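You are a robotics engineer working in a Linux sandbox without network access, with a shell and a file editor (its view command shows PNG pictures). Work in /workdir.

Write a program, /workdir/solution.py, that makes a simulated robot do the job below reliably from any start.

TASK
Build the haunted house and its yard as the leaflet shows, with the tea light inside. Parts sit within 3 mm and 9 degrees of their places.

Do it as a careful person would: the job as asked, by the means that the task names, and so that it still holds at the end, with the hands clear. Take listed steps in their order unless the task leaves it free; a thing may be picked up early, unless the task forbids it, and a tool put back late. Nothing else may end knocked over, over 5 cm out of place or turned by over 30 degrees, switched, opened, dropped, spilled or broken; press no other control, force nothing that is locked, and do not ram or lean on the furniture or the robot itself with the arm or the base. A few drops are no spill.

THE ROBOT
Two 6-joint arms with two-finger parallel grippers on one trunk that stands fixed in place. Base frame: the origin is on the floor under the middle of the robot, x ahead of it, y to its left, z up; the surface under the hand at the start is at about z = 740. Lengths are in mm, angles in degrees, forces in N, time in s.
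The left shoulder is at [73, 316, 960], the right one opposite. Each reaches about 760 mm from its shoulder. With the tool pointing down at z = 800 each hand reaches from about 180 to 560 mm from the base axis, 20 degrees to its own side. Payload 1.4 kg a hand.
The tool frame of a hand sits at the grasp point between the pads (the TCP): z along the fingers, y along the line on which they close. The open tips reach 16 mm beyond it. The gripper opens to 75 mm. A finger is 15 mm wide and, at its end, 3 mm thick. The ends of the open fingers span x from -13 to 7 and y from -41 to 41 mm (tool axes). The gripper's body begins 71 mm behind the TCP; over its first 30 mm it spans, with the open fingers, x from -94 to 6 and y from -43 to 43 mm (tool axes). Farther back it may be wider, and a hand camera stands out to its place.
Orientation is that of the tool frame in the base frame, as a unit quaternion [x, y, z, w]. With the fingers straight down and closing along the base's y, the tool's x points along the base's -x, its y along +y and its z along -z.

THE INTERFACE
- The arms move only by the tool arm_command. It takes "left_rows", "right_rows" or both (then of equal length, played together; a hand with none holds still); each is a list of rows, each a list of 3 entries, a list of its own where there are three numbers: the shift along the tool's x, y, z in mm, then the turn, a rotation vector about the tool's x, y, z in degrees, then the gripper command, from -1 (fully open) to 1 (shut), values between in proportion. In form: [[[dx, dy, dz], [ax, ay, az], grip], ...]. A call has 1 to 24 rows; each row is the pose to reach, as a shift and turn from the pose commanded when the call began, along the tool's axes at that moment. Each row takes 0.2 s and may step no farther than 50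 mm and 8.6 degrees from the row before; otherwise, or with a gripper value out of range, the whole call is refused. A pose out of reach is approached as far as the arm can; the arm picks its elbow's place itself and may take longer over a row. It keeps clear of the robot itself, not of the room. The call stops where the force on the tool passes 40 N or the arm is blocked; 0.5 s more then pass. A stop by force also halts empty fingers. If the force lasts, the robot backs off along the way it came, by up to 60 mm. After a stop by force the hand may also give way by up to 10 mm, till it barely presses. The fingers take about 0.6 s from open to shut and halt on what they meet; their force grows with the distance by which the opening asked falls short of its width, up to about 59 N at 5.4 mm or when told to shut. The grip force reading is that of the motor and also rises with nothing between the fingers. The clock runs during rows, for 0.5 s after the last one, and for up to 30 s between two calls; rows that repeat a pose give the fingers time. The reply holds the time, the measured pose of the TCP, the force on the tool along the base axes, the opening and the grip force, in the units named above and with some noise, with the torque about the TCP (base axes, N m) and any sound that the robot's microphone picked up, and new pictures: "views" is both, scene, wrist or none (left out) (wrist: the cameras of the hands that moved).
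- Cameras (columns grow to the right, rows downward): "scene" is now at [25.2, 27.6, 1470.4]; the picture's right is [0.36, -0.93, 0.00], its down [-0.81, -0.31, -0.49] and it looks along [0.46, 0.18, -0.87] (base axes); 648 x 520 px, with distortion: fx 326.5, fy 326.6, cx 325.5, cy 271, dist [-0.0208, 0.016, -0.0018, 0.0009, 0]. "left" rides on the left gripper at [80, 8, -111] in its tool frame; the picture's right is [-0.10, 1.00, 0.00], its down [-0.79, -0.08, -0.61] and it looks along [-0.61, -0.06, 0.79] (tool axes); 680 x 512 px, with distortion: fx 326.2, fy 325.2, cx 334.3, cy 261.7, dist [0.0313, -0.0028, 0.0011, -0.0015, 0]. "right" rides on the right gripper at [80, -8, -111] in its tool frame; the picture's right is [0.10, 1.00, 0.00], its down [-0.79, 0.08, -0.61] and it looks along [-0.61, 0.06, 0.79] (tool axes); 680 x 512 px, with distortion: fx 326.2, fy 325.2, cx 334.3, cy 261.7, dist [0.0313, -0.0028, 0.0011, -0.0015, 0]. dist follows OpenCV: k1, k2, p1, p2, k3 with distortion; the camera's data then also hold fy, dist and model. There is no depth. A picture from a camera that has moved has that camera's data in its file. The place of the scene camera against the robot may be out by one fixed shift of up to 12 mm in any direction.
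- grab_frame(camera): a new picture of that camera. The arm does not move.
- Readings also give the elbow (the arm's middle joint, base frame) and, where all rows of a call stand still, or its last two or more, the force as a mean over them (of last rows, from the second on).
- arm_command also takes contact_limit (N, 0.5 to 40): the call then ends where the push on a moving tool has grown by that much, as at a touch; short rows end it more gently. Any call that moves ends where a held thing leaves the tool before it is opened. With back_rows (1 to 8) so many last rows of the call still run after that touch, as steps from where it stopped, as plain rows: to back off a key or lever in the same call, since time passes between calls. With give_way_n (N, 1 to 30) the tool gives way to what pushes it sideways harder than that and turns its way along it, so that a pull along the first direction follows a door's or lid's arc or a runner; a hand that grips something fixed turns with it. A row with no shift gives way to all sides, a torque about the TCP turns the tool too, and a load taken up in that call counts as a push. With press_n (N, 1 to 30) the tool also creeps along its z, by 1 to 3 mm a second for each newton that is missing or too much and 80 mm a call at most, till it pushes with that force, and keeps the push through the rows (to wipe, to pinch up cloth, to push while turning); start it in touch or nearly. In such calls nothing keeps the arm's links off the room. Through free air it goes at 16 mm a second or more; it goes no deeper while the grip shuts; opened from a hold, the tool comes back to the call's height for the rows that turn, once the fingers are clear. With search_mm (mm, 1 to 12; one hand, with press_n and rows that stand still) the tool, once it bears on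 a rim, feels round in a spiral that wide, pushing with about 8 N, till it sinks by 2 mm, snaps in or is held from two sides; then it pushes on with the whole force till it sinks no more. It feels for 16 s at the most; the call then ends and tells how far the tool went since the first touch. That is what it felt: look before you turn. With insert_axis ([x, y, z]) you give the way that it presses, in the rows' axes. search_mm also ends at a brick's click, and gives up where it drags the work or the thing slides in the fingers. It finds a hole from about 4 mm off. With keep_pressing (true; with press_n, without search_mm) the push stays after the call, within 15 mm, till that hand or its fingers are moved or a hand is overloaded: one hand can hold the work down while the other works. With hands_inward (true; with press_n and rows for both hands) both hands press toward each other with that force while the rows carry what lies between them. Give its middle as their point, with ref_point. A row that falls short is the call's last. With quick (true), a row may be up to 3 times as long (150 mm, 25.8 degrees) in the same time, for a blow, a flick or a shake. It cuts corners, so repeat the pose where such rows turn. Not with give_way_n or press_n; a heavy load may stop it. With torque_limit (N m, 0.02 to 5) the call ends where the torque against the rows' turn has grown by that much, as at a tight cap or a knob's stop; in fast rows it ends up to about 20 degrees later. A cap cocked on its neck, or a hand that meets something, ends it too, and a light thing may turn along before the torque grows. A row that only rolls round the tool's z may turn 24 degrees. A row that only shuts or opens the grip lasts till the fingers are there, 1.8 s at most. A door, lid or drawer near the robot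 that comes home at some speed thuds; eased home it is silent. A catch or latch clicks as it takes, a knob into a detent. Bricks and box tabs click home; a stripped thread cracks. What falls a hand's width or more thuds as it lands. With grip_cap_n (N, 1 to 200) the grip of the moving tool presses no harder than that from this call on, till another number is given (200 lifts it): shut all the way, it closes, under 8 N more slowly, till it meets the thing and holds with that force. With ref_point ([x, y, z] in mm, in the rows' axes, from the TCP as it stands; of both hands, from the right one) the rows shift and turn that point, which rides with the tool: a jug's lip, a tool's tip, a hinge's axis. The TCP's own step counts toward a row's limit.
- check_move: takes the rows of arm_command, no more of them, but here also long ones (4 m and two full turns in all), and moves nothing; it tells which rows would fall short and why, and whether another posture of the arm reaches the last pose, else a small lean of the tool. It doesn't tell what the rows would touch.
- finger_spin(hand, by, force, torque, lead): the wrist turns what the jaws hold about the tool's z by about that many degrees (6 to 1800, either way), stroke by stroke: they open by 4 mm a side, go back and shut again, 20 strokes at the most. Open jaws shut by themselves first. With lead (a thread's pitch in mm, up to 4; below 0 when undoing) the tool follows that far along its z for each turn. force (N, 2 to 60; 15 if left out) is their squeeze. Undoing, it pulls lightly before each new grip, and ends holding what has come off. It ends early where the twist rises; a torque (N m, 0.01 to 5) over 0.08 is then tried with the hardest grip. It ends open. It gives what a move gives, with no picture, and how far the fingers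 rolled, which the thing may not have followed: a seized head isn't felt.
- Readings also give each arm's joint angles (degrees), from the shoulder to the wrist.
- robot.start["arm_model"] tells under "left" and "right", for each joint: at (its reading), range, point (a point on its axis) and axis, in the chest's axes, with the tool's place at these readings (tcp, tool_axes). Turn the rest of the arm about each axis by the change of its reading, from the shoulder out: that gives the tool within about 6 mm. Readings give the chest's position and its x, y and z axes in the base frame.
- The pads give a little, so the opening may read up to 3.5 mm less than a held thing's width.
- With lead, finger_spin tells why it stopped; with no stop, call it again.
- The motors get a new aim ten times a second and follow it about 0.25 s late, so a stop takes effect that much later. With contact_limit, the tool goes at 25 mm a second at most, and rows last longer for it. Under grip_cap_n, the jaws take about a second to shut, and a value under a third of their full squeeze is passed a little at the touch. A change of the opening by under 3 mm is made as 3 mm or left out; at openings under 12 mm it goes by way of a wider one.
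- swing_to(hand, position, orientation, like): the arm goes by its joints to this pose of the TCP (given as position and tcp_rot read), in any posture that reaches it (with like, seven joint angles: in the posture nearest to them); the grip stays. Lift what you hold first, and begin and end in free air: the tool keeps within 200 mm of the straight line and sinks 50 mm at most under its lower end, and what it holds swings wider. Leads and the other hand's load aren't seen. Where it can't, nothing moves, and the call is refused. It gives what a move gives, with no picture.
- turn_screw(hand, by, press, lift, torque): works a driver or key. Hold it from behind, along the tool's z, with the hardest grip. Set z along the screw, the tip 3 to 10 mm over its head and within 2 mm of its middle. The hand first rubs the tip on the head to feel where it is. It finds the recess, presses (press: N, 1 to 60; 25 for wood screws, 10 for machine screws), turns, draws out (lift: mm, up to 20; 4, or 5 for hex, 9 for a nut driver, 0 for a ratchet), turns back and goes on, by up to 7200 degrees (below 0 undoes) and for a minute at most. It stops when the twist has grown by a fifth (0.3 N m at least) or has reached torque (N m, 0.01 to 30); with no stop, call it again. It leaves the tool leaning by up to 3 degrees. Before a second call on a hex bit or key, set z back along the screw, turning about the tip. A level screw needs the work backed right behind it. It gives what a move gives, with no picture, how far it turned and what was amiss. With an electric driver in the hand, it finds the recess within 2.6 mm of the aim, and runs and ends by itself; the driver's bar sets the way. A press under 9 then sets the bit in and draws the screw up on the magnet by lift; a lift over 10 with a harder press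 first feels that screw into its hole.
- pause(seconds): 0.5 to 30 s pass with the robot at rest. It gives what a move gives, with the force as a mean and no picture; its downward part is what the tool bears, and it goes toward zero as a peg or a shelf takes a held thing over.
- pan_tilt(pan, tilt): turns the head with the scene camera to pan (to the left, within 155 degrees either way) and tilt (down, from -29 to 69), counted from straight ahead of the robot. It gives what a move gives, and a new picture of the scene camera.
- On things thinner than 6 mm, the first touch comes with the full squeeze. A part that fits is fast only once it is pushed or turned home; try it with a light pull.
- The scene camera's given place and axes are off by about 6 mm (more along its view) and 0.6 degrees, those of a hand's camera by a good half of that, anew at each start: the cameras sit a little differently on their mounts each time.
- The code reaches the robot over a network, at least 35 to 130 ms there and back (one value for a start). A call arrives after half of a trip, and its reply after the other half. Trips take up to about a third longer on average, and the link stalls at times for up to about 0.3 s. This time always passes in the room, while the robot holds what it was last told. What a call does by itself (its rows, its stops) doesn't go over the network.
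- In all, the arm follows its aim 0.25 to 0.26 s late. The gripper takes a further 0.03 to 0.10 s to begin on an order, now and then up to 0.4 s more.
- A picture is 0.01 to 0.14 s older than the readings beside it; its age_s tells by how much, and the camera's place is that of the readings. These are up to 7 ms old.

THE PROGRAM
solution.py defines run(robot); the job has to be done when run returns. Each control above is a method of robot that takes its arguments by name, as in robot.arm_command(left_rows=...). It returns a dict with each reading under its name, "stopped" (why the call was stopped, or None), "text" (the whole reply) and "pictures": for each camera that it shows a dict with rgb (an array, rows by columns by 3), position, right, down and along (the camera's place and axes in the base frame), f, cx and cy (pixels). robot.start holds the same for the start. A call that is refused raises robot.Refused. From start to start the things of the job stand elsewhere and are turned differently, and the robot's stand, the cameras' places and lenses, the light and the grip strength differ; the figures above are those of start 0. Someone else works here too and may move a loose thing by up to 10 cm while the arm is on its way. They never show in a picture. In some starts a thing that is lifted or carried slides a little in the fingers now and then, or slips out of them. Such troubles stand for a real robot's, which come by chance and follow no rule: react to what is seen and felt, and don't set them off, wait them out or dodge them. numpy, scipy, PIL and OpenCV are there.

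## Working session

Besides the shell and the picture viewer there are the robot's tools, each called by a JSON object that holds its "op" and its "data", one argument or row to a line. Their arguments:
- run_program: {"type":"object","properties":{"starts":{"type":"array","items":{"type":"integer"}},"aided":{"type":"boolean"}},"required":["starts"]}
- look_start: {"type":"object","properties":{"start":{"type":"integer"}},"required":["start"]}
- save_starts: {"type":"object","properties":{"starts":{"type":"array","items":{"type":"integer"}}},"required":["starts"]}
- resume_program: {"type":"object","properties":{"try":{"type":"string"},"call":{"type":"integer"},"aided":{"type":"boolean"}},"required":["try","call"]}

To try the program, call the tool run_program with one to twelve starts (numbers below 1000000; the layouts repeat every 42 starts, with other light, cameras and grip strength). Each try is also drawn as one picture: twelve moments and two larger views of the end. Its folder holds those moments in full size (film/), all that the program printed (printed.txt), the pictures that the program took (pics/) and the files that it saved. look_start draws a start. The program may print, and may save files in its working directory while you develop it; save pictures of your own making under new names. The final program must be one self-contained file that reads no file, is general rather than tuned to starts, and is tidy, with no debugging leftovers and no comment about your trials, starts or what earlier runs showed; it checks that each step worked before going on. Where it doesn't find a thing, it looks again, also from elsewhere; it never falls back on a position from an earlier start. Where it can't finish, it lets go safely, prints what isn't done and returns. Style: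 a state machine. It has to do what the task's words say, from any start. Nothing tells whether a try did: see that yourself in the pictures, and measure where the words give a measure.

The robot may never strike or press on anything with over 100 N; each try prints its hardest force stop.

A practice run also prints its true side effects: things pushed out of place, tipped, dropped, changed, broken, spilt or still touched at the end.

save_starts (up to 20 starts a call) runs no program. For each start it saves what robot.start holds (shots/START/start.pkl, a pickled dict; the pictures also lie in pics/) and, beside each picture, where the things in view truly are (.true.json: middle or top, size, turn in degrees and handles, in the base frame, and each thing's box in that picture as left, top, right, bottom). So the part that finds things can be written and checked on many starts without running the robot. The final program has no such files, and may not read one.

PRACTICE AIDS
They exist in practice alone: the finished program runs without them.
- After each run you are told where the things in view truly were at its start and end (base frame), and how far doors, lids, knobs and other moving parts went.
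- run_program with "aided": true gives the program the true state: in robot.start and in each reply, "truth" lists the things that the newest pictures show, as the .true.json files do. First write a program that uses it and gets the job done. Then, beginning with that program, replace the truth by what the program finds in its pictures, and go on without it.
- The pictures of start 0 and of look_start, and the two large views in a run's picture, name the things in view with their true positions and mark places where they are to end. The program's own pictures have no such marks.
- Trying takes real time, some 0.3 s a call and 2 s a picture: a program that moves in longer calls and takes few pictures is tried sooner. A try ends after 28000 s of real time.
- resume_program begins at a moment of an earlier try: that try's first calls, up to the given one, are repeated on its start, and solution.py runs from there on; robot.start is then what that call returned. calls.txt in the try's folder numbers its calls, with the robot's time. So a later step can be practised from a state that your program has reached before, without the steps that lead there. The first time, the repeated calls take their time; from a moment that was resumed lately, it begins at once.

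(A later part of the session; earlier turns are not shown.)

```bash
cd /workdir/dev; cat src/70_skills.py
```

```text
# --------------------------------------------------------------------------
# Skills: taking hold, measuring what is held, fitting it, letting go
# --------------------------------------------------------------------------

IN_FINGERS = np.array([0.7, 0.2, 0.7, 0.3, 0.7, 0.3])  # doubt about a held piece, in the tool's axes
SLIPS = np.array([1.0, 0, 1.0, 0, 1.5, 0])  # how it may slide there
SEATED, LAID = [0.3, 0.3, 0.15, 0.6, 0.2, 0.4], [1.5, 1.5, 0.3, 0.3, 0.3, 1.5]
NUDGED = np.array([1.0, 1.0, 0, 0, 0, 0.5])
FLEX, PAD_GIVE = [0.1, 0.15, 0.2, 0.6, 0.6, 0.5], [0.5, 0.3, 0.5, 1.0, 0.7, 0.7]  # under a push, unseen by the motors
LANDING = np.array([0, -2.0])  # where a leading edge is set down: along its joint, and across it toward the far wall
SLIP_ON_SLOPE, SUNK = 2.4, -1.5  # how far it slips downhill as it lands; how deep it is once it has hooked in
SOFT_GRIP, FULL_GRIP = 25, 200


def rubbing(phase, force):
    """A sideways force that goes round a figure of eight once while the phase goes from 0 to 1."""
    return force * np.array([0.6 * math.sin(4 * math.pi * phase), math.sin(2 * math.pi * phase), 0])


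class Hand:
    """One hand at work on one thing."""

    def __init__(self, finder, side, name, grasp):
        self.finder, self.belief, self.arms, self.eyes = finder, finder.belief, finder.arms, finder.eyes
        self.side, self.name, self.grasp = side, name, grasp

    def holds(self):
        return self.belief.things[self.name].parent == self.side

    def grips(self):
        return abs(self.belief.arms[self.side].opening + 1 - self.grasp.width) < 1.8 + 0.07 * self.grasp.width

    def check_grip(self):
        if not self.grips():
            raise Trouble(f"the {self.name} is not between the fingers")

    def tool_for(self, pose):
        """Where the tool is when the held piece is at this pose."""
        return pose @ inv(self.belief.local(self.name))

    def way_out(self, tool):
        """A straight way or two from a grasp to free air: along the fingers, then up."""
        room, ways = Room(self.belief), []
        opening = (1 - self.arms.grips[self.side]) * FULL_OPENING / 2
        for back, up in itertools.product((0, 18, BACK_OFF, 45, 60, 85), (0, 25, 50, 80, 110)):
            way = [tool @ shift(z=-back), shift(z=up) @ tool @ shift(z=-back)]
            if back + up > 30 and slack(self.belief.postures(self.side, np.array(way))).min() > 1:
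                passed = np.array(between(tool, way[0], 12) + between(*way, 12))
                free = room.clearance(self.side, passed, opening, alone=True)
                ways.append((math.hypot(back, up) / 8 + 1.2 * up / 50 - min(free[-1], 18) - 5 * min(free.min(), 4), way))
        if not ways:
            raise NoRoute(f"no way to the {self.name}")
        return min(ways, key=lambda entry: entry[0])[1]

    @property
    def carrier(self):
        """The board that the thing stands in, or the loose thing itself."""
        return self.belief.things[self.name].parent or self.name

    def sight(self):
        """Find the thing and its board in the hand's own picture; gives the carrier's fit."""
        picture = self.eyes.take(self.side)
        self.eyes.fingers(picture)
        if self.carrier in LOOSE:
            self.finder.boards_in(picture)
        fit = self.eyes.find(picture, self.carrier, LOOSE_MOVES if self.carrier in LOOSE else BOARD_MOVES)
        if fit and self.carrier != self.name:
            self.eyes.find(picture, self.name)
        return fit

    def take_hold(self, lean):
        def grip():
            return self.belief.pose(self.name) @ turn(0, lean) @ self.grasp.pose

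        self.arms.set_opening(self.side, jaw_gap(self.grasp, True))
        planned = grip()
        corner, start = self.way_out(planned)
        self.arms.go(self.side, start, [corner, planned])
        if not self.sight():
            raise Missing(self.carrier)
        if gap(planned, grip())[0] > 12:
            raise Trouble(f"the {self.name} has moved")
        planned, corner = grip(), grip() @ inv(planned) @ corner
        self.arms.slide(self.side, corner, planned)
        fit = self.sight()
        if fit is not None and fit.share < 0.25 or gap(planned, grip())[0] > 9:
            self.arms.slide(self.side, corner, start)
            raise Missing(self.carrier)
        self.arms.settle(self.side, grip(), (2.0, 0.9, 2.0))
        self.arms.jaws(self.side, 0, grip_cap_n=SOFT_GRIP if self.name == "tea light" else FULL_GRIP)
        self.check_grip()

    def attach(self):
        """The pads have centred the piece and set it square between them."""
        off = untwist(inv(self.belief.pose(self.side)) @ self.belief.pose(self.name) @ self.grasp.pose)
        self.belief.put(self.name, self.side, twist(off * (1, 0, 1, 0, 1, 0)) @ inv(self.grasp.pose), [0] * 6)
        self.belief.loosen(self.name, IN_FINGERS, self.grasp.pose)

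    def board_stays(self, board):
        fit = self.eyes.thing(self.eyes.take(self.side), board)
        return fit is None or fit.share > 0.45

    def draw_out(self, spot, depth):
        """Lift the piece straight out of its joint, rocking it if it binds. Tells whether it came; else it is put back."""
        start, piece = self.belief.pose(self.side), self.belief.pose(self.name)
        up = (self.belief.pose(spot.board) @ spot.place)[:3, 2] if spot.board else np.array([0, 0, 1.0])

        def rise(height):
            self.arms.slide(self.side, shift(*height * up) @ start, step=6)
            self.check_grip()
            return (self.belief.pose(self.side) - start)[:3, 3] @ up

        for sideways in (0, 0.8, 1.5):
            if sideways:
                self.arms.play(self.side, [self.arms.bearing(
                    self.side, shift(*part * depth * up) @ start, piece[:3, :3] @ rubbing(2 * part, sideways) + 1.5 * up,
                    piece[:3, 3]) for part in np.linspace(0, 1, 24)])
            short = depth + HOVER - rise(depth + HOVER)
            self.shortfall = short
            doubtful = spot.joint == "slot" and depth > 5 and short > 1.5
            if spot.joint == "flat" or short < 5.3 and (not doubtful or self.board_stays(spot.board)):
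                return True
            if rise(0) > 4.5:  # it had come out, and now stands on the board
                rise(depth + HOVER)
                return True
        return False

    def get_clear(self, spot):
        """Lift the piece off a joint, if it is still at it."""
        if spot.board:
            x, y, z = (inv(self.belief.pose(spot.board) @ spot.place) @ self.belief.pose(self.name))[:3, 3]
            if math.hypot(x, y) < 15 and z < spot.stroke + 6:
                self.draw_out(spot, spot.stroke - z)

    def set_down(self):
        """Lower the piece onto whatever is under it, and let go."""
        tools = np.array([shift(z=-depth) @ self.belief.pose(self.side) for depth in range(0, 400, 4)])
        self.arms.slide(self.side, tools[np.argmax(Room(self.belief).clearance(self.side, tools) < 2)])
        self.let_go()
        self.belief.attach(self.name, None, LAID)
        self.withdraw()

    def let_go(self):
        self.arms.relax(self.side)
        self.arms.jaws(self.side, jaw_gap(self.grasp, False), grip_cap_n=FULL_GRIP)

    def withdraw(self):
        self.arms.slide(self.side, *self.way_out(self.belief.pose(self.side)), step=12)

    def leave(self, spot, pose):
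        """Let go of the piece, which sits at a spot, and draw the hand back."""
        self.let_go()
        if spot.joint == "flat":
            pose = self.belief.pose(self.name)
            self.belief.put(self.name, None, flat(*pose[:2, 3], TOP, heading(pose)), LAID)
        else:
            self.belief.put(self.name, spot.board, pose, SEATED)
        self.withdraw()

    def drag(self, board, goal):
        """Slide a board over the table."""
        here, riders = self.belief.pose(board), Room(self.belief).lying_on(board)
        hold, pull = inv(here) @ self.belief.pose(self.side), unit(goal[:3, 3] - here[:3, 3])
        force = (2.0 if board == "base" else 4.0) * pull + (0, 0, 0.7)
        self.arms.play(self.side, [self.arms.bearing(self.side, pose @ hold, force, pose[:3, 3])
                                   for pose in [here] + between(here, goal, 10, 2.5)])
        self.let_go()
        moved = self.belief.pose(self.side) @ inv(hold)
        self.belief.put(board, None, flat(*moved[:2, 3], TOP, heading(moved)), [2.5, 2.5, 0.1, 0.05, 0.05, 1.5])
        for name in riders:
            self.belief.put(name, None, self.belief.pose(board) @ inv(here) @ self.belief.pose(name), LOOSE_MOVES)
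        self.withdraw()


class Fitting:
    """A held piece is fitted at a spot, watched by the other hand's camera."""

    def __init__(self, hand, spot, pose, manner):
        self.hand, self.spot, self.pose, self.manner = hand, spot, pose, manner
        self.belief, self.arms, self.eyes = hand.belief, hand.arms, hand.eyes
        self.side, self.name, self.watcher = hand.side, hand.name, None
        self.edge, self.draw, self.lean = hooking(spot.joint, manner) if manner else (np.zeros(3), 1, 0.0)
        self.aim = (LANDING + (SLIP_ON_SLOPE * pose[2, 0], 0)) * bool(manner)

    def seat(self):
        """Where the piece is to end; a cross-lap follows the pieces that it goes onto."""
        belief, mouth, offset = self.belief, self.pose @ shift(z=self.spot.stroke), np.zeros(3)
        for mate in self.spot.mates:
            moved = inv(mouth) @ belief.local(mate) @ inv(belief.things[mate].nominal) @ mouth
            offset[:2] += np.clip(moved[:2, 3], -2.5, 2.5) / len(self.spot.mates)
        return belief.pose(self.spot.board) @ self.pose @ shift(*offset)

    def state(self):
        """The piece's offsets and turns from its seat."""
        return untwist(inv(self.seat()) @ self.belief.pose(self.name))

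    def tool(self, relative):
        return self.hand.tool_for(self.seat() @ relative)

    def leaning(self, along, across, height, lean=90.0):
        """The piece's pose with its leading edge so far from the joint's mouth."""
        return shift(z=self.spot.stroke) @ leaning(self.edge, np.clip(self.lean, -lean, lean), (along, across * self.draw, height))

    def leading(self, state):
        """How far the leading edge is from the joint's mouth."""
        return (apply(twist(state), [self.edge])[0] - self.edge - (0, 0, self.spot.stroke)) * (1, self.draw, 1)

    def push(self, relative, press, sideways=(0, 0, 0), point=(0, 0, 0)):
        """The command that holds the piece at a pose and has it push; on a slope, it presses more downward than inward."""
        seat = self.seat()
        force = seat[:3, :3] @ sideways - press * unit(seat[:3, 2] + (0, 0, 1))
        return self.arms.bearing(self.side, self.tool(relative), force, apply(seat @ relative, [point])[0])

    def bear(self, across, press, pull, way):
        """The command under which the leading edge, so far across from where it is, presses and pulls on its way."""
        axes = self.seat()[:3, :3] * (1, self.draw, 1)
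        move = shift(*across * axes[:, 1])
        return self.arms.bearing(self.side, move @ self.belief.pose(self.side), axes @ (0, pull, -press),
                                 apply(move @ self.belief.pose(self.name), [self.edge])[0], axes @ way)

    def arrive(self):
        self.arms.go(self.side, self.tool(self.leaning(*self.aim, HOVER)), [self.tool(np.eye(4))])
        self.hand.check_grip()

    def post_watcher(self):
        """The other hand goes where it sees the piece's face and the board, clear of all that is to come."""
        other, piece, seated = OTHER[self.side], self.belief.pose(self.name), self.tool(np.eye(4))
        busy = np.array([self.belief.pose(self.side), seated, seated @ shift(z=-60), shift(z=70) @ seated])
        middle = apply(np.array([piece, self.seat()]), SKINS[kind_of(self.name)]).mean((0, 1))
        views = self.eyes.best_views(other, middle, [self.name, self.name, self.spot.board], (160, 360),
                                     facing=None if self.name in LOOSE else piece[:3, 1])
        self.watcher = None
        for view in views[:8]:
            if Room(self.belief).suppose(other, view).from_other_arm(self.side, busy).min() > 10:
                try:
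                    self.arms.travel(other, self.arms.posture_for(other, view))
                    self.watcher = other
                    return
                except NoRoute:
                    continue

    def look(self):
        """Pictures of the piece and its joint; tells by how many cameras the board and the piece were seen."""
        seen = Counter()
        for camera in filter(None, (self.watcher, self.side)):
            picture = self.eyes.take(camera)
            slips = 6 * SLIPS if camera == self.watcher or self.name in ROOFS else None
            seen["board"] += bool(self.eyes.find(picture, self.spot.board, BOARD_MOVES))
            for mate in self.spot.mates:
                self.eyes.find(picture, mate)
            seen[camera] += bool(self.eyes.find(picture, self.name, slips, self.hand.grasp.pose))
        return seen

    def measure(self):
        """Make sure of where the piece sits in the fingers and where its joint is."""
        self.belief.loosen(self.name, SLIPS, self.hand.grasp.pose)
        self.belief.loosen(self.spot.board, NUDGED)
        for attempt in range(3):
            if attempt or self.watcher is None:
                self.post_watcher()
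            seen = self.look()
            if seen["board"] and (seen[self.watcher] or seen[self.side] and (attempt or self.name in LOOSE)):
                return
        if not seen["board"]:
            raise Missing(self.spot.board)

    def glance(self):
        """The state as the cameras show it while the piece is pressed, and arm and pads have given a little."""
        belief, board = self.belief, self.spot.board
        pictures = [self.eyes.take(camera) for camera in (self.watcher, self.side) if camera]
        belief.loosen(board, 0.7 * NUDGED)
        for picture in pictures[:-1]:
            self.eyes.find(picture, board, BOARD_MOVES)
        unstrained = belief.x.copy(), belief.P.copy()
        belief.loosen((self.side, "wobble"), FLEX)
        belief.loosen(self.name, PAD_GIVE, self.hand.grasp.pose)
        self.eyes.find(pictures[-1], board)
        for picture in pictures:
            self.eyes.find(picture, self.name)
        state = self.state()
        belief.x, belief.P = unstrained
        return state

    def hover(self, relative, tolerance):
        self.arms.slide(self.side, self.tool(relative))
        self.arms.settle(self.side, self.tool(relative), tolerance, self.belief.local(self.name) @ shift(*self.edge), 3)

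    def follow(self, *legs):
        """Go through commands, each reached in its number of rows. They may lie beyond the arm's reach."""
        aims = [self.arms.aims[self.side]]
        for aim, rows in legs:
            aims += ramp(aims[-1], aim, rows)
        with suppress(NoRoute):
            self.arms.play(self.side, aims[1:])
        self.hand.check_grip()

    def wiggle(self, relative, press, sideways):
        """Press, and rub round."""
        self.follow(*((self.push(relative @ turn(2, 0.9 * math.cos(6 * math.pi * phase)), press, rubbing(phase, sideways)), 1)
                      for phase in np.linspace(0, 1, 13)))

    def land(self):
        """Set the leading edge down in the joint's mouth; gives its height. If it misses, lift it and aim off."""
        for _ in range(4):
            self.hover(self.leaning(*self.aim, 3.5), (1.3, 1.3, 2.0))
            self.arms.slide(self.side, self.tool(self.leaning(*self.aim, -2.7)), step=2.5)
            along, across, height = self.leading(self.glance())
            if abs(along) < 1.35 and -3.7 < across < -0.3 and height < 1.0 or height < SUNK and abs(along) < 2.5 and across < 1.5:
                return height
            lag = self.leading(self.state())[:2] - self.aim
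            self.aim = np.clip(self.aim - 0.75 * ((along, across) - LANDING - 0.4 * lag), LANDING - 4.5, LANDING + 4.5)
        return None

    def hook(self, height):
        """Draw the leading edge, lightly pressed, against the joint's far wall; tells whether it has sunk in there."""
        down, onward = (0, 0, -3), (0, 3, 1.5)
        for pull in (1.2, 2.0, 2.8):
            if height < SUNK:
                break
            before, drawn = self.leading(self.state())[2], self.bear(2.5, 1.1, pull, onward)
            self.follow((self.bear(0, 1.2, 0, down), 2), (drawn, 4), (drawn, 1), (self.bear(2.5, 2.6, pull / 2, down), 3))
            along, across, height = (0, 0, -3) if self.leading(self.state())[2] < before - 2.2 else self.leading(self.glance())
            if abs(along) > 2.5 or across > 3:
                return False
        return height < SUNK

    def right(self):
        """Turn the piece upright about its leading edge."""
        pull = np.array([0, 1.3 * self.draw, 0])
        self.follow((self.push(self.leaning(0, 0.3, -2.5), 2.2, pull, self.edge), 2),
                    (self.push(self.leaning(0, 0.3, -4, 3.0), 2.7, pull / 2, self.edge), 6), (self.push(np.eye(4), self.press), 4))

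    def lower(self):
        """Lower the piece in short steps; where it is held up, centre it anew, and then rub it in."""
        stroke, stalls = self.spot.stroke, 0
        self.hover(shift(z=stroke + 4), (0.9, 0.7, 2.5))
        while self.state()[2] > 1.5:
            wanted = max(self.state()[2] - 9, -2.0)
            self.arms.slide(self.side, self.tool(shift(z=wanted)), step=5)
            self.hand.check_grip()
            height = self.state()[2]
            if height < max(wanted + 3.5, 1.5):
                continue
            stalls += 1
            if stalls > 5:
                return False
            if height < stroke - 4 and (height < TAB + 1.5 or stalls > 2):
                self.wiggle(shift(z=height), self.press, 0.3 * self.press + 0.35 * stalls)
            else:
                self.hover(shift(z=height + 3), 9.0)
                self.belief.loosen(self.spot.board, NUDGED)
                self.look()
                self.hover(shift(z=height + 3), (0.6, 0.6, 2.5))
        return True

    @property
    def press(self):
        return 1.5 if self.name == "bat" else 2.8

    def press_home(self):
        """Rub the piece down till it is seen to be home."""
        highest, widest = {"recess": (4.0, 4.0), "flat": (3.0, 8.0)}.get(self.spot.joint, (1.6, 3.0))
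        for sideways in (0.4, 0.6, 0):
            seen = self.glance()
            if seen[2] < highest or not sideways or self.manner and seen[2] > self.spot.stroke - 1:
                return seen[2] < highest and norm(seen[:2]) < widest
            self.wiggle(np.eye(4), self.press, sideways * self.press)

    def insert(self):
        """Tells whether the piece went home."""
        if self.spot.joint == "flat":
            self.arms.slide(self.side, self.tool(np.eye(4)), step=5)
            self.follow((self.push(np.eye(4), self.press), 4))
        elif self.manner:
            height = self.land()
            if height is None or not self.hook(height):
                return False
            self.right()
        elif not self.lower():
            return False
        return self.press_home()

    def back_out(self):
        """Take the piece off its joint, upright and centred so that it does not bind; tells whether it came."""
        height = self.state()[2]
        if height < self.spot.stroke - 2.5:
            self.arms.slide(self.side, self.tool(shift(z=height)))
        if not self.hand.draw_out(self.spot, max(self.spot.stroke - self.state()[2], -9)):
            return False
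        self.arms.slide(self.side, self.tool(self.leaning(*self.aim, HOVER)))
        return True
```

```bash
cd /workdir/dev; cat src/80_job.py; cat smoke.py; cat fake.py | head -120
```

```text
# --------------------------------------------------------------------------
# The job, as a state machine
# --------------------------------------------------------------------------

MOST_TROUBLES, MOST_FITTINGS, MOST_INSPECTIONS = 8, 3, 3


class State(Enum):
    SURVEY = auto()
    CALIBRATE = auto()
    ARRANGE = auto()
    PLAN = auto()
    PICK = auto()
    CARRY = auto()
    FIT = auto()
    CHECK = auto()
    RECOVER = auto()
    RETRIEVE = auto()
    INSPECT = auto()
    FINISH = auto()
    END = auto()


class Job:
    def __init__(self, robot):
        rng = np.random.default_rng(1)
        self.robot, self.belief = robot, Belief()
        self.arms, self.eyes = Arms(robot, self.belief, rng), Eyes(robot, self.belief, rng)
        self.finder = Finder(robot, self.belief, self.arms, self.eyes)
        self.spots = STOCK | {name: LYING for name in LOOSE}
        self.planner = Planner(self.belief, self.spots)
        self.todo, self.undone = list(LEAFLET), []
        self.missing, self.unexamined, self.uncalibrated = list(SEARCHES), set(LOOSE), list(SIDE)
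        self.arranged, self.inspections = False, 0
        self.troubles, self.tried = Counter(), {name: [] for name in LEAFLET}
        self.slide = self.hop = self.hand = self.fitting = self.trouble = None
        self.misfits = []  # the spots and manners in which the held piece has not gone in

    def run(self):
        state = State.SURVEY
        while state is not State.END:
            state = self.step(state)
        self.report()

    def report(self):
        if self.undone + self.todo:
            print("Not done:", ", ".join(self.undone + self.todo))
        else:
            print("The haunted house and its yard are built.")

    def step(self, state):
        try:
            return getattr(self, state.name.lower())()
        except (Trouble, self.robot.Refused) as trouble:
            print(f"{state.name.lower()}: {trouble}")
            self.trouble = trouble
            self.troubles[self.current()] += 1
            if self.troubles[self.current()] > MOST_TROUBLES + 4:
                return State.END if state is State.FINISH else State.FINISH
            return State.RECOVER

    def current(self):
        return self.todo[0] if self.todo else None

    def holding(self):
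        return self.hand is not None and self.hand.holds()

    def give_up(self, name):
        """Leave a piece out, and with it those that rest on it."""
        if name in self.todo:
            self.todo.remove(name)
            self.undone.append(name)
        for other in (other for other, spot in LEAFLET.items() if name in spot.mates):
            self.give_up(other)

    def survey(self):
        self.unexamined |= set(self.missing) & set(LOOSE)
        self.missing = self.finder.survey(self.missing)
        if set(self.missing) & set(BOARDS):
            print("not found:", ", ".join(self.missing))
            return State.FINISH
        for name in self.missing:
            self.unexamined.discard(name)
            self.give_up(name)
        self.missing = []
        return State.CARRY if self.holding() else State.CALIBRATE

    def calibrate(self):
        while self.uncalibrated:
            self.finder.calibrate(self.uncalibrated[0])
            self.uncalibrated.pop(0)
        for name in sorted(self.unexamined):
            self.finder.examine(name)
            self.unexamined.discard(name)
        return State.PLAN if self.arranged else State.ARRANGE

    def arrange(self):
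        """Draw the base, or a rack, nearer where the arms could not do the rest well."""
        self.slide = self.slide or self.planner.arrangement(self.todo, self.finder.front)
        if self.slide is None:
            self.arranged = True
            return State.PLAN
        for name in self.planner.swept(self.slide):
            self.hop = self.planner.next_hop(name, self.tried[name], aside=True)
            return State.PICK
        slide, self.slide = self.slide, None
        handle = self.planner.handle(slide)
        if handle is None:
            raise NoWay(f"no way to hold the {slide.board}")
        self.hand = Hand(self.finder, handle.start.hand, handle.start.name, handle.start.grasps[handle.index])
        self.hand.take_hold(0)
        self.planner.slid[slide.board] += 1
        self.unexamined.update(Room(self.belief).lying_on(slide.board))
        self.hand.drag(slide.board, slide.goal)
        if not self.hand.sight():
            raise Missing(slide.board)
        return State.CALIBRATE

    def plan(self):
        if self.troubles[self.current()] >= MOST_TROUBLES:
            self.give_up(self.current())
        if not self.todo:
            return State.INSPECT
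        name = self.planner.in_the_way(self.current())
        self.hop = self.planner.next_hop(name or self.current(), self.tried[name or self.current()], aside=bool(name))
        return State.PICK

    def pick(self):
        start, index = self.hop.start, self.hop.index
        self.hand = Hand(self.finder, start.hand, start.name, start.grasps[index])
        self.fitting, self.misfits = None, []
        self.tried[start.name].append((start.hand, index))
        self.hand.take_hold(start.manner(index))
        place = self.belief.things[start.name].nominal
        self.hand.attach()
        if not self.hand.draw_out(start.spot, start.spot.stroke):
            self.hand.leave(start.spot, place)
            raise Trouble(f"the {start.name} binds")
        return State.CARRY

    def carry(self):
        end, manner = self.planner.end_for(self.hop, self.misfits)
        self.fitting = Fitting(self.hand, end.spot, end.pose, manner)
        self.fitting.arrive()
        return State.FIT

    def fit(self):
        fitting = self.fitting
        for _ in range(MOST_FITTINGS):
            fitting.measure()
            if fitting.insert() or not fitting.back_out():
                self.spots[fitting.name] = fitting.spot
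                self.hand.leave(fitting.spot, fitting.pose)
                return State.CHECK
        self.misfits.append((fitting.spot, fitting.manner))
        raise Trouble(f"the {fitting.name} does not go in")

    def check(self):
        name, fitting = self.hand.name, self.fitting
        if fitting.spot.joint == "flat":
            self.unexamined.add(name)
            return State.CALIBRATE
        if not self.finder.confirm(name, [camera for camera in (fitting.watcher, fitting.side) if camera]):
            self.belief.loosen(name, LOOSE_IN_PLACE)
            raise Trouble(f"the {name} does not sit in its place")
        if fitting.spot is LEAFLET[name]:
            self.todo.remove(name)
        return State.PLAN if self.arranged else State.ARRANGE

    def recover(self):
        """Get the hand free, and go on from what the trouble has left."""
        if self.holding() and not self.hand.grips():
            return State.RETRIEVE
        if self.holding():
            self.hand.get_clear(self.fitting.spot if self.fitting else self.hop.start.spot)
        elif self.hand is not None and self.arms.grips[self.hand.side] == 1:
            self.hand.let_go()
            self.hand.withdraw()
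        if isinstance(self.trouble, NoRoute):
            self.arms.park_both()
        if isinstance(self.trouble, NoWay):
            self.arranged, self.slide = False, None
            if self.troubles[self.current()] > 1:
                self.missing = [name for name in LOOSE if self.belief.things[name].parent is None and name in self.todo]
        if isinstance(self.trouble, Missing):
            self.missing = [name for name in SEARCHES if name == self.trouble.name or name in self.missing]
        if self.missing:
            return State.SURVEY
        return State.CARRY if self.holding() else State.CALIBRATE

    def retrieve(self):
        """Find a piece that has slipped from the fingers: in the joint that it was over, or else on the table."""
        name, last = self.hand.name, self.belief.pose(self.hand.name)
        self.belief.attach(name, None, LOOSE_IN_PLACE)
        self.hand.let_go()
        self.hand.withdraw()
        for station in filter(None, (self.hop.start, self.fitting)):
            spot = station.spot
            if spot.board and gap(self.belief.pose(spot.board) @ station.pose, last)[0] < spot.stroke + 30:
                self.belief.put(name, spot.board, station.pose, SEATED)
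                if self.finder.confirm(name):
                    self.spots[name] = self.spots[name] if station is self.hop.start else spot
                    return State.PLAN
        self.spots[name] = LYING
        if name in LOOSE:
            self.belief.put(name, None, flat(*last[:2, 3], TOP, 0), LOOSE_MOVES)
            self.missing.append(name)
            return State.SURVEY
        self.belief.put(name, None, NOWHERE, [0] * 6)
        self.give_up(name)
        return State.PLAN

    def inspect(self):
        """Look over the whole work; a piece that has come out of its place is fitted anew, unless others rest on it."""
        self.inspections += 1
        built = [name for name in LEAFLET if name not in self.undone]
        for name in self.finder.displaced(built):
            covered = name == "tea light" or any(name in LEAFLET[other].mates for other in built)
            self.belief.loosen(name, LOOSE_IN_PLACE)
            (self.undone if covered or self.inspections >= MOST_INSPECTIONS else self.todo).append(name)
        return State.PLAN if self.todo else State.FINISH

    def finish(self):
        if self.holding():
            self.hand.set_down()
        self.arms.park_both()
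        return State.END


def run(robot):
    Job(robot).run()
"""smoke.py K : runs /workdir/solution.py on the offline stand-in"""
import sys,os,shutil
k=int(sys.argv[1]); d=f'/tmp/smoke/start{k}'; shutil.rmtree(d,ignore_errors=True); os.makedirs(d)
sys.path[:0]=['/workdir/dev','/workdir']
import fake
os.chdir(d)
import solution, harness
R=fake.Fake(k)
class Proxy:
    def __getattr__(s,a): return harness.STATE[0] if a=='state' else getattr(harness.JOB[0],a)
R.job=Proxy()
solution.run(R)
print('t',round(R.t),'calls',R.calls,R.hits,R.events[:5])
"""offline stand-in for the robot: kinematics only, eyes answer from the truth"""
import os; os.environ['OMP_NUM_THREADS']='1'; os.environ['OPENBLAS_NUM_THREADS']='1'
from load import *
cv2.setNumThreads(1)
class Refused(Exception): pass
class Fake:
    Refused=Refused
    def __init__(s,k,seed=0):
        s.start=pickle.load(open(f'/workdir/shots/{k}/start.pkl','rb')); s.rng=np.random.default_rng(k+100*seed)
        W=s.W=Belief(); W.read(s.start); W.x=np.sqrt(np.diag(W.P))*np.clip(s.rng.normal(size=len(W.x)),-2,2)
        for h in SIDE: W.x[W.blocks[h,'wobble']]=0
        F,rel=pickle.load(open(f'/workdir/dev/lay/{k}.pkl','rb'))
        if k in (23,40): rel=pickle.load(open('/workdir/dev/lay/0.pkl','rb'))[1]
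        for n in BOARDS: W.put(n,None,F[n],[0]*6)
        for n,sp in STOCK.items(): W.put(n,sp.board,sp.place,[0]*6)
        for n in LOOSE:
            T=F['right rack']@rel[n]; W.put(n,None,flat(*T[:2,3],752,heading(T)),[0]*6)
        s.cmd={h:W.arms[h].reading for h in SIDE}; s.t=0; s.calls=0; s.pics=0; s.held={h:None for h in SIDE}; s.job=None; s.hits={}; s.events=[]
    def reply(s):
        r={'stopped':None,'t':s.t}
        for h,a in s.W.arms.items():
            r|={h+'_position':a.reading[:3,3],h+'_tcp_rot':Rotation.from_matrix(a.reading[:3,:3]).as_quat(),h+'_joint angles':np.insert(a.joints,2,0),h+'_grip_width':a.opening,h+'_contact_force':[0,0,0]}
        return r
    def place(s,h,T):
        q=backward(h,T)
        if slack(q)<-1.5: return False
        s.W.arms[h].reading,s.W.arms[h].joints=T,q; return True
    def arm_command(s,left_rows=None,right_rows=None,**o):
        h,rows=('left',left_rows) if left_rows else ('right',right_rows); W=s.W; c0=s.cmd[h]; a=W.arms[h]; last=c0; extra={}
        assert 1<=len(rows)<=24
        state=s.job.state.name; tools=[]
        for d,w,g in rows:
            T=c0@twist([*d,*w]); dd,aa=gap(last,T); assert dd<=50 and aa<=8.6 and -1<=g<=1,(dd,aa,g); last=T; s.cmd[h]=T
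            qc=backward(h,T); q=np.clip(a.joints,qc-STICTION,qc+STICTION)
            if slack(qc)<-1.5 or not s.place(h,forward(h,q)): extra={'reach':'short'}; s.cmd[h]=a.reading; break
            n=s.held[h]; f=s.job.fitting
            if n and state=='FIT':
                seat=W.pose(f.spot.board)@f.pose; e=untwist(inv(seat)@W.pose(n))
                if e[2]<f.spot.stroke-.5:
                    e[2]=max(e[2],f.spot.stroke-1.5 if abs(e[3])>6 else 0); e[:2]=0
                    s.place(h,forward(h,W.posture(h,seat@twist(e)@inv(W.local(n))))) or s.events.append('clamp')
            want=(1-g)*37.5
            if g==1 and not n and a.opening>1:
                H=s.job.hand; e=untwist(inv(W.pose(h))@W.pose(H.name)@H.grasp.pose)
                if H.name=='tea light': e[3:]=0
                if norm(e[:3])<9 and norm(e[3:])<9:
                    n=s.held[h]=H.name; a.opening=H.grasp.width-.8
                    if state=='ARRANGE' and n!='base': n=s.held[h]=W.things[n].parent
                    W.attach(n,h,[0]*6)
                else: s.events.append(f'missed {H.name} {e}')
            if n and g<1:
                s.held[h]=None; T=W.pose(n)
                if n in BOARDS: W.put(n,None,flat(*T[:2,3],752,heading(T)),[0]*6)
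                elif f is not None and state=='FIT':
                    if n=='tea light': W.put(n,f.spot.board,f.pose,[0]*6)
                    else:
                        e=gap(W.pose(f.spot.board)@f.pose,T)
                        if e[0]>4 or e[1]>5: s.events.append(f'released off {n} {e}')
                        W.put(n,f.spot.board,f.pose,[0]*6)
                else: s.events.append(f'let go {n}'); W.attach(n,None,[0]*6)
            if not s.held[h]: a.opening=want
            tools.append(W.pose(h))
        if tools and s.held[h] not in BOARDS:
            R=Room(W); tools=np.array(tools); fine=s.job.arms.fine
            if fine and s.held[h]: R.loads[h]=[]
            if s.held[h] and state=='ARRANGE': R.loads[h]=[]
            skip=[s.held[h]] if s.held[h] else []
            c=R.clearance(h,tools,skip=skip).min()
            if c<(-0.5 if fine else 1.5):
                pts=apply(tools,R.skin(h,a.opening)).reshape(-1,3); d={n:R.distances(pts,[m for m in R.poses if m!=n]).min() for n in R.poses if n not in skip+R.loads[h]}
                d['arm']=R.from_other_arm(h,tools).min(); who=min(d,key=d.get)
                k=f'{state} {s.job.current()} {h[0]} {"fine" if fine else "travel"} {who if d[who]<c+1 else "?"}'; s.hits[k]=round(min(float(c),s.hits.get(k,9)),1)
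        s.t+=0.2*len(rows)+0.6; s.calls+=1
        return s.reply()|extra
    def grab_frame(s,camera): s.t+=.15; s.calls+=1; s.pics+=1; return {'pictures':{camera:s.start['pictures'][camera]}}
    def pan_tilt(s,pan,tilt): s.t+=1.5; return s.grab_frame('scene')
_thing=Eyes.thing; _travel=Arms.travel
def thing(self,picture,name,*a,**k):
    self.flabel=name
    try: return _thing(self,picture,name,*a,**k)
    finally: self.flabel=None
def true_in_camera(W,picture,name,T):
    best=None
    if name is None: return inv(W.mount(picture.camera))
    cands=[inv(W.camera(picture))@W.pose(n) for n in (ROOFS if name in ROOFS else [name])]
    best=min(cands,key=lambda C:gap(C,T)[0])
    if name=='tea light':
        best=best@turn(2,heading(inv(best)@T))
    return best
def match(self,picture,edges,relation,least_share,floor=None):
    T,H,prior=self.belief.predict(relation); R=getattr(self.robot,'_r',self.robot); R.t+=0.15
    if len(edges)<12 or edges.in_picture(picture,T)[2].sum()<8: return None
    d=untwist(inv(T)@true_in_camera(R.W,picture,getattr(self,'flabel',None),T))
    _,nn,w=edges.in_picture(picture,T); J=np.einsum('ni,nia->na',nn,pixel_jacobian(picture,edges,T)); info=(J.T*w*0.7/(0.35+w.sum()/300))@J
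    if floor is not None: info=info@inv(np.eye(6)+np.diag(np.square(floor))@info)
    cov=inv(info+inv(prior)); est=cov@info@d; su=est@inv(prior)@est; px=np.sqrt(((J@(d-est))**2).mean())
    ok=su<60 and px<1.5
    return Fit(T@twist(est),cov,0.9 if ok else 0.3,w.sum(),su,ok,(relation,H,prior))
def likely(self,picture,name,area,level,yaws,count,apart):
    R=getattr(self.robot,'_r',self.robot); W=R.W; R.t+=1
    P=[self.belief.camera(picture)@inv(W.camera(picture))@W.pose(n) for n in (ROOFS if name in ROOFS else [name])]
    return [flat(*T[:2,3],level,heading(T)) for T in P]
def travel(self,*a,**k):
    self.fine=False
    try: return _travel(self,*a,**k)
    finally: self.fine=True
Eyes.thing,Eyes.match,Eyes.likely_poses,Arms.travel=thing,match,likely,travel
def simulate(k,seed=0,verbose=False):
    R=Fake(k,seed); J=R.job=Job(R); state=State.SURVEY; t0=time.process_time(); notes=[]; cpu=Counter()
    while state is not State.END:
        J.state=state; t=time.process_time(); new=J.step(state); cpu[state.name]+=time.process_time()-t
        if state is State.PICK and new is State.CARRY and J.hop.end.spot is not LEAFLET[J.hop.end.name]: notes.append('stop:'+J.hop.end.name)
        if state is State.PICK and new is State.CARRY and J.hop.cost>9: notes.append(f'{J.hop.end.name}:{J.hop.cost:.0f}')
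        if verbose and state.name in ('PLAN','ARRANGE','SURVEY','FINISH'): print(f'{R.t:6.0f} {time.process_time()-t0:5.0f} {state.name} {J.current()}',(J.hop.start.hand,round(float(J.hop.cost),1),int(J.hop.index)) if state is State.PLAN and J.hop else '',flush=True)
        state=new
    F=pickle.load(open(f'lay/{k}.pkl','rb'))[0]
    moved={n:untwist(inv(F[n])@R.W.pose(n))[[0,1,5]].round().astype(int).tolist() for n in BOARDS if gap(F[n],R.W.pose(n))[0]>3}
    print(f'== {k}: t {R.t:.0f} cpu {time.process_time()-t0:.0f} calls {R.calls} pics {R.pics} moved {moved} {notes} hits {R.hits} {dict(Counter(R.events))}',{a:round(b) for a,b in cpu.items() if b>3} if verbose else '',flush=True)
    return R,J
if __name__=='__main__':
```

```bash
cd /workdir/dev; cat src/60_planning.py
```

```text
# --------------------------------------------------------------------------
# Planning: which hand takes a piece, how, and whether it is set down on the way
# --------------------------------------------------------------------------

BACK_OFF, HOVER = 32.0, 13.0  # from a grasp along the fingers; over a joint
TAKING_GAP, LEAVING_GAP = 17.0, 9.5  # how much wider than the piece the jaws open
STOP_COST, SLIDE_COST, NO_WAY = 5.0, 4.0, 60.0
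RACK_SHIFTS = [(x, y) for x in (-39, -22, 22, 39) for y in (-15, 0, 15)] + [(-32, 28), (-32, -28)]  # it stays near its place
LATER = 0.93  # what a step's cost counts for, against the step before it
OUTLIERS = block((-94, 6), (-46, 46), (-66,)) + block((95,), (-22, 22), (-105,)) + block((-80, -8), (-36, 36), (-170,))
LAY_BYS = [Spot(board, flat(x, y, 0, yaw), "flat", 0) for board, x, y, yaw in (
    ("base", 55, -62, 90), ("base", 0, -62, 90), ("base", -55, -62, 90), ("base", 72, -50, 0), ("base", 72, 45, 0),
    ("right rack", -70, -70, 0), ("right rack", 0, -70, 0), ("right rack", 70, -70, 0))]


class NoWay(Trouble):
    """A piece cannot be moved as the boards now lie."""


def strain(margin, least, ample):
    """Cost of a small margin: nothing if it is ample, infinite below the least."""
    return np.where(margin < least, np.inf, 4 * np.clip((ample - margin) / (ample - least), 0, 1)**2)


def jaw_gap(grasp, taking):
    return min(grasp.width + (TAKING_GAP if taking else LEAVING_GAP), FULL_OPENING)


class Station:
    """One hand with one piece at one pose: what each grasp costs there.

    Each grasp may be used in a few manners: when taking, with the plate leaning by its play in the slot;
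    when leaving, hooked in from either side.
    """

    def __init__(self, room, name, hand, spot, pose, taking):
        self.room, self.name, self.hand, self.spot, self.pose, self.taking = room, name, hand, spot, pose, taking
        self.grasps, self.board = GRASPS[kind_of(name)], room.poses.get(spot.board, np.eye(4))
        if taking:
            self.manners = (0.0, 2.5, -2.5) if spot.joint == "slot" else (0.0,)
        else:
            self.manners = (0,) if spot.joint in ("lap", "flat") else (1, -1)
        self.tightness = np.full((len(self.grasps), len(self.manners)), np.nan)

    @cached_property
    def tools(self):
        """Tool poses in the room, by grasp, manner and moment."""
        grips, mouth, tools = np.array([grasp.pose for grasp in self.grasps]), shift(z=self.spot.stroke), []
        for manner in self.manners:
            seat = self.board @ self.pose @ turn(0, manner * self.taking)
            moments = [seat @ grips, seat @ grips @ shift(z=-BACK_OFF), seat @ mouth @ shift(z=HOVER) @ grips]
            if manner and not self.taking:
                edge, draw, lean = hooking(self.spot.joint, manner)
                moments += [seat @ mouth @ leaning(edge, lean, offset) @ grips
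                            for offset in ((0, 0, -2), (0, -3 * draw, HOVER))]
            tools.append(np.stack(moments, 1))
        return np.stack(tools, 1)

    def reach_after(self, move):
        """Cost of the reach, by grasp and manner, if the board were moved so."""
        postures = self.room.belief.postures(self.hand, move @ self.tools)
        least = slack(postures).min(2)
        from_trunk = box_distance(apply(forward(self.hand, np.nan_to_num(postures)), OUTLIERS), ROBOT_BOXES[0]).min((2, 3))
        return (strain(least, 1.0 if self.taking else 2.0, 9.0) + strain(from_trunk, 9, 26)
                + np.abs(self.manners) * self.taking * 0.6)

    @cached_property
    def reach(self):
        return self.reach_after(np.eye(4))

    def costs(self, move=None):
        """Cost of each grasp in its best manner; too low for those not yet measured."""
        reach = self.reach if move is None else self.reach_after(move)
        return (reach + np.where(np.isnan(self.tightness), 0, self.tightness)).min(1)

    def measure(self, index):
        """Work out how much room a grasp leaves round the hand and the arm."""
        if np.isnan(self.tightness[index, 0]):
            tools = self.tools[index]
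            least = self.room.emptied().clearance(self.hand, tools.reshape(-1, 4, 4), jaw_gap(self.grasps[index], self.taking),
                                                  [self.name], alone=True).reshape(len(tools), -1).min(1)
            self.tightness[index] = strain(least, 0.4, 1.5) if self.spot.joint == "recess" else strain(least, 2.0, 9.0)

    def manner(self, index, failed=()):
        self.measure(index)
        return self.manners[(self.reach[index] + self.tightness[index] + 6 * np.isin(self.manners, failed)).argmin()]


@dataclass
class Hop:
    """A piece is taken at one station and left at another."""
    cost: float
    index: int  # of the grasp
    start: Station
    end: Station


def best_hop(pairs, bar=NO_WAY, tried=()):
    """The cheapest hop between pairs of stations, each pair with an extra cost; rather not a grasp already tried."""
    def totals(start, end, extra):
        habit = [grasp.cost + 2.0 * tried.count((start.hand, i)) for i, grasp in enumerate(start.grasps)]
        return start.costs() + end.costs() + extra + habit

    pairs = [pair for pair in pairs if pair[0].hand == pair[1].hand and np.isfinite(pair[0].costs()).any()]
    table = np.array([totals(*pair) for pair in pairs] or [[np.inf]])
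    while table.min() < bar:
        row, index = np.unravel_index(table.argmin(), table.shape)
        start, end, extra = pairs[row]
        end.measure(index)
        if np.isfinite(end.costs()[index]):
            start.measure(index)
        cost = totals(start, end, extra)[index]
        if cost <= table[row, index]:
            return Hop(cost, index, start, end)
        table[row, index] = cost
    return None


class Ways:
    """The ways to take a piece to its place: directly, or by setting it down once where it can be held anew."""

    def __init__(self, room, spots, name):
        self.room, self.spots, self.name, source = room, spots, name, spots[name]
        source = replace(source, place=inv(room.poses.get(source.board, np.eye(4))) @ room.poses[name])
        self.source = self.stations(source, source.place, True)
        self.goal = [station for pose in poses_at(LEAFLET[name], name) for station in self.stations(LEAFLET[name], pose, False)]

    def stations(self, spot, pose, taking):
        return [Station(self.room, self.name, hand, spot, pose, taking) for hand in SIDE]

    def to_goal(self, starts):
        """A plate keeps the face that it showed in its rack to the front, if that comes cheap."""
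        return [(start, end, 0.5 * (end.pose[:3, 0] @ end.spot.place[:3, 0] < 0)) for start in starts for end in self.goal]

    def stops(self):
        """Free spots where the piece can be set down for a while, those that both hands reach well first."""
        room, name = self.room, self.name
        taken = [spot for other, spot in self.spots.items() if other != name]
        spots = LAY_BYS if name in LOOSE else [
            spot for owner, spot in [*LEAFLET.items(), *STOCK.items()]
            if spot.joint == "slot" and spot is not LEAFLET[name] and spot not in taken and half_foot(owner) >= half_foot(name)]
        for spot in sorted(spots, key=lambda spot: norm((room.poses[spot.board] @ spot.place)[:2, 3] - (330, 0))):
            for pose in poses_at(spot, name):
                skin = apply(room.poses[spot.board] @ pose, SKINS[kind_of(name)]) + (0, 0, 4)
                if room.distances(skin, [name, spot.board]).min() > 3:
                    yield spot, pose

    def by_stop(self, tried=(), bar=NO_WAY, onward=True):
        best = None
        for spot, pose in self.stops():
            first = best_hop(itertools.product(self.source, self.stations(spot, pose, False), [STOP_COST]), bar, tried)
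            rest = first and onward and best_hop(self.to_goal(self.stations(spot, pose, True)), bar - first.cost)
            if rest or first and not onward:
                best = replace(first, cost=first.cost + (rest.cost if rest else 0))
                bar = best.cost - 1
                if bar < STOP_COST + 2.5:
                    break
        return best

    def best(self, tried=()):
        """The first hop of the best way, with the cost of the whole way; None if there is none."""
        direct = best_hop(self.to_goal(self.source), tried=tried)
        if direct and direct.cost < STOP_COST + 3 or not (self.served(self.source) and self.served(self.goal)):
            return direct
        return self.by_stop(tried, direct.cost - 1 if direct else NO_WAY) or direct

    @staticmethod
    def served(stations):
        """Whether any grasp will do at one end of the way."""
        return best_hop((station, station, 0) for station in stations) is not None

    def estimate(self, moves):
        """A quick and hopeful guess of the cost, if some boards were moved."""
        def by_hand(stations):
            costs = [station.costs(moves.get(station.spot.board)) for station in stations]
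            return np.reshape(costs, (-1, len(SIDE), len(costs[0]))).min(0)

        habit = np.array([grasp.cost for grasp in self.source[0].grasps])
        source, goal = by_hand(self.source) + habit, by_hand(self.goal)
        return min((source + goal).min(), STOP_COST + 2 + min(source.min(), NO_WAY) + min((goal + habit).min(), NO_WAY))


def footprint(name, pose):
    box = SHAPES[kind_of(name)][0].box
    return apply(pose, block(box[:, 0], box[:, 1], (0,)))[[0, 2, 3, 1], :2]


def apart(a, b):
    """The widest gap between two convex outlines along one of their sides' normals; negative if they overlap."""
    normals = unit(np.vstack([np.roll(outline, 1, 0) - outline for outline in (a, b)])) @ [[0, 1], [-1, 0]]
    a, b = a @ normals.T, b @ normals.T
    return np.maximum(a.min(0) - b.max(0), b.min(0) - a.max(0)).max()


@dataclass
class Slide:
    """A board is drawn over the table to a new pose."""
    cost: float
    board: str
    goal: np.ndarray


class Planner:
    def __init__(self, belief, spots):
        self.belief, self.spots, self.slid, self.homes = belief, spots, Counter(), {}

    def next_hop(self, name, tried, aside=False):
        ways = Ways(Room(self.belief), self.spots, name)
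        hop = ways.by_stop(tried, onward=False) if aside else ways.best(tried)
        if hop is None:
            raise NoWay(f"no way to move the {name}")
        return hop

    def end_for(self, hop, misfits):
        """Where a held piece goes, and in which manner.

        As planned if that is still in reach and has not failed twice; else to its place or to a stop.
        """
        ways, hand = Ways(Room(self.belief), self.spots, hop.end.name), hop.end.hand
        stops = (station for spot, pose in ways.stops() for station in ways.stations(spot, pose, False))
        for end in itertools.chain(ways.stations(hop.end.spot, hop.end.pose, False), ways.goal, stops):
            failed = [manner for spot, manner in misfits if spot is end.spot]
            if end.hand == hand and len(failed) < 2:
                end.measure(hop.index)
                if np.isfinite(end.costs()[hop.index]):
                    return end, end.manner(hop.index, failed)
        return hop.end, hop.end.manner(hop.index)

    def in_the_way(self, name):
        """A loose thing that lies where this piece is to go, or None."""
        room = Room(self.belief)
        skin = apply(room.poses["base"] @ LEAFLET[name].place, SKINS[kind_of(name)])
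        for other in (other for other in LOOSE if other != name and self.spots[other] is not LEAFLET[other]):
            if room.distances(skin + (0, 0, 15), [thing for thing in room.poses if thing != other]).min() < 8:
                return other
        return None

    def all_ways(self, room, todo):
        """The ways for the pieces still to do, each in the room as it will be at its turn."""
        spots, ways = self.spots, []
        for name in todo:
            ways.append(Ways(room, spots, name))
            room, spots = room.with_poses({name: room.poses["base"] @ LEAFLET[name].place}), spots | {name: LEAFLET[name]}
        return ways

    def passing(self, board, goal):
        """A board's outlines on its way to a pose."""
        return [footprint(board, pose) for pose in ramp(self.belief.pose(board), goal, 3)]

    def swept(self, slide):
        """The loose things that a sliding board would meet."""
        lying = [name for name in LOOSE if self.spots[name].board != slide.board and slide.board != "right rack"]
        return [name for name in lying if min(apart(outline, footprint(name, self.belief.pose(name)))
                                              for outline in self.passing(slide.board, slide.goal)) < 6]

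    def slides(self, board, origin, shifts, turns, front):
        """The slides on which a board neither meets another nor leaves the table; a rack keeps the base's way free."""
        here, slides = self.belief.pose(board), []
        others = [footprint(name, self.belief.pose(name)) for name in BOARDS if name != board]
        if board in RACKS and not self.slid["base"]:
            others += [footprint("base", shift(x) @ self.belief.pose("base")) for x in (-90, -180)]
        least = [min(6.0, apart(footprint(board, here), other)) - 0.1 for other in others]
        for (x, y), yaw in itertools.product(shifts, turns):
            slide = Slide(SLIDE_COST * (1 + 3 * self.slid[board]), board, flat(origin[0, 3] + x, origin[1, 3] + y, TOP, heading(origin) + yaw))
            if slide.goal[0, 3] > front + 50 and all(apart(outline, other) > room for outline in self.passing(board, slide.goal)
                                                     for other, room in zip(others, least)):
                overhang, (distance, angle) = max(0.0, front + 110 - slide.goal[0, 3]), gap(here, slide.goal)
                slide.cost += STOP_COST * len(self.swept(slide)) + distance / 60 + angle / 20 + overhang / 15
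                slides.append(slide)
        return slides

    def handle(self, slide):
        """The best way to hold a board all along a slide: by itself or by a plate that stands in it."""
        room, best = Room(self.belief), None
        rooms = room, room.moved(slide.board, slide.goal)
        handles = [name for name in self.belief.children(slide.board) if self.spots[name].joint == "slot" and name not in TOP_HEAVY]
        if slide.board == "base" and self.spots["tea light"] is not LEAFLET["tea light"]:
            handles = ["base"]
        for name in handles:
            spot = Spot(slide.board, inv(room.poses[slide.board]) @ room.poses[name], "flat", 0)
            pairs = [(*(Station(each, name, hand, spot, spot.place, True) for each in rooms), norm(spot.place[:2, 3]) / 60)
                     for hand in SIDE]
            best = best_hop(pairs, best.cost if best else NO_WAY) or best
        return best

    def best_slide(self, slides, ways, costs, todo):
        """The slide that makes the rest of the job cheapest, its next steps above all; None if the board is best left."""
        weights = LATER ** np.arange(len(todo))
        room, best, bar, hardest = Room(self.belief), None, weights @ costs, np.argsort(-weights * costs)
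        guesses = [slide.cost + sum(weights[i] * ways[i].estimate({slide.board: slide.goal @ inv(room.poses[slide.board])})
                                    for i in hardest[:7]) for slide in slides]
        judged = []
        for slide in (slides[i] for i in np.argsort(guesses)):
            if len(judged) == (3 if bar < 0.6 * NO_WAY else 8):
                break
            if any(gap(slide.goal, goal)[0] + 1.5 * gap(slide.goal, goal)[1] < 38 for goal in judged):
                continue
            if self.handle(slide):
                judged.append(slide.goal)
                total, after = slide.cost, self.all_ways(room.moved(slide.board, slide.goal), todo)
                for i in hardest:
                    total += weights[i] * self.cost(after[i]) if total < bar else 0
                if total < bar:
                    best, bar = slide, total
        return best

    def cost(self, ways):
        hop = ways.best()
        return hop.cost if hop else NO_WAY * (3 - ways.served(ways.source) - ways.served(ways.goal))

    def arrangement(self, todo, front):
        """The next slide that is worth while, or None."""
        ways = self.all_ways(Room(self.belief), todo)
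        costs = [self.cost(way) for way in ways]
        for rack in (rack for rack in RACKS if self.slid[rack] < 3):
            on_rack = self.belief.children(rack) + Room(self.belief).lying_on(rack)
            if any(way.name in on_rack and cost >= NO_WAY and not way.served(way.source) for way, cost in zip(ways, costs)):
                home = self.homes.setdefault(rack, self.belief.pose(rack))
                slide = self.best_slide(self.slides(rack, home, RACK_SHIFTS, range(-14, 15, 7), front), ways, costs, todo)
                if slide:
                    return slide
        if self.slid["base"] > 3 or max(costs) < 12 + 10 * self.slid["base"]:
            return None
        shifts = itertools.product(range(60, -220, -30), range(-60, 61, 20))
        return self.best_slide(self.slides("base", self.belief.pose("base"), shifts, range(-20, 21, 10), front), ways, costs, todo)
```

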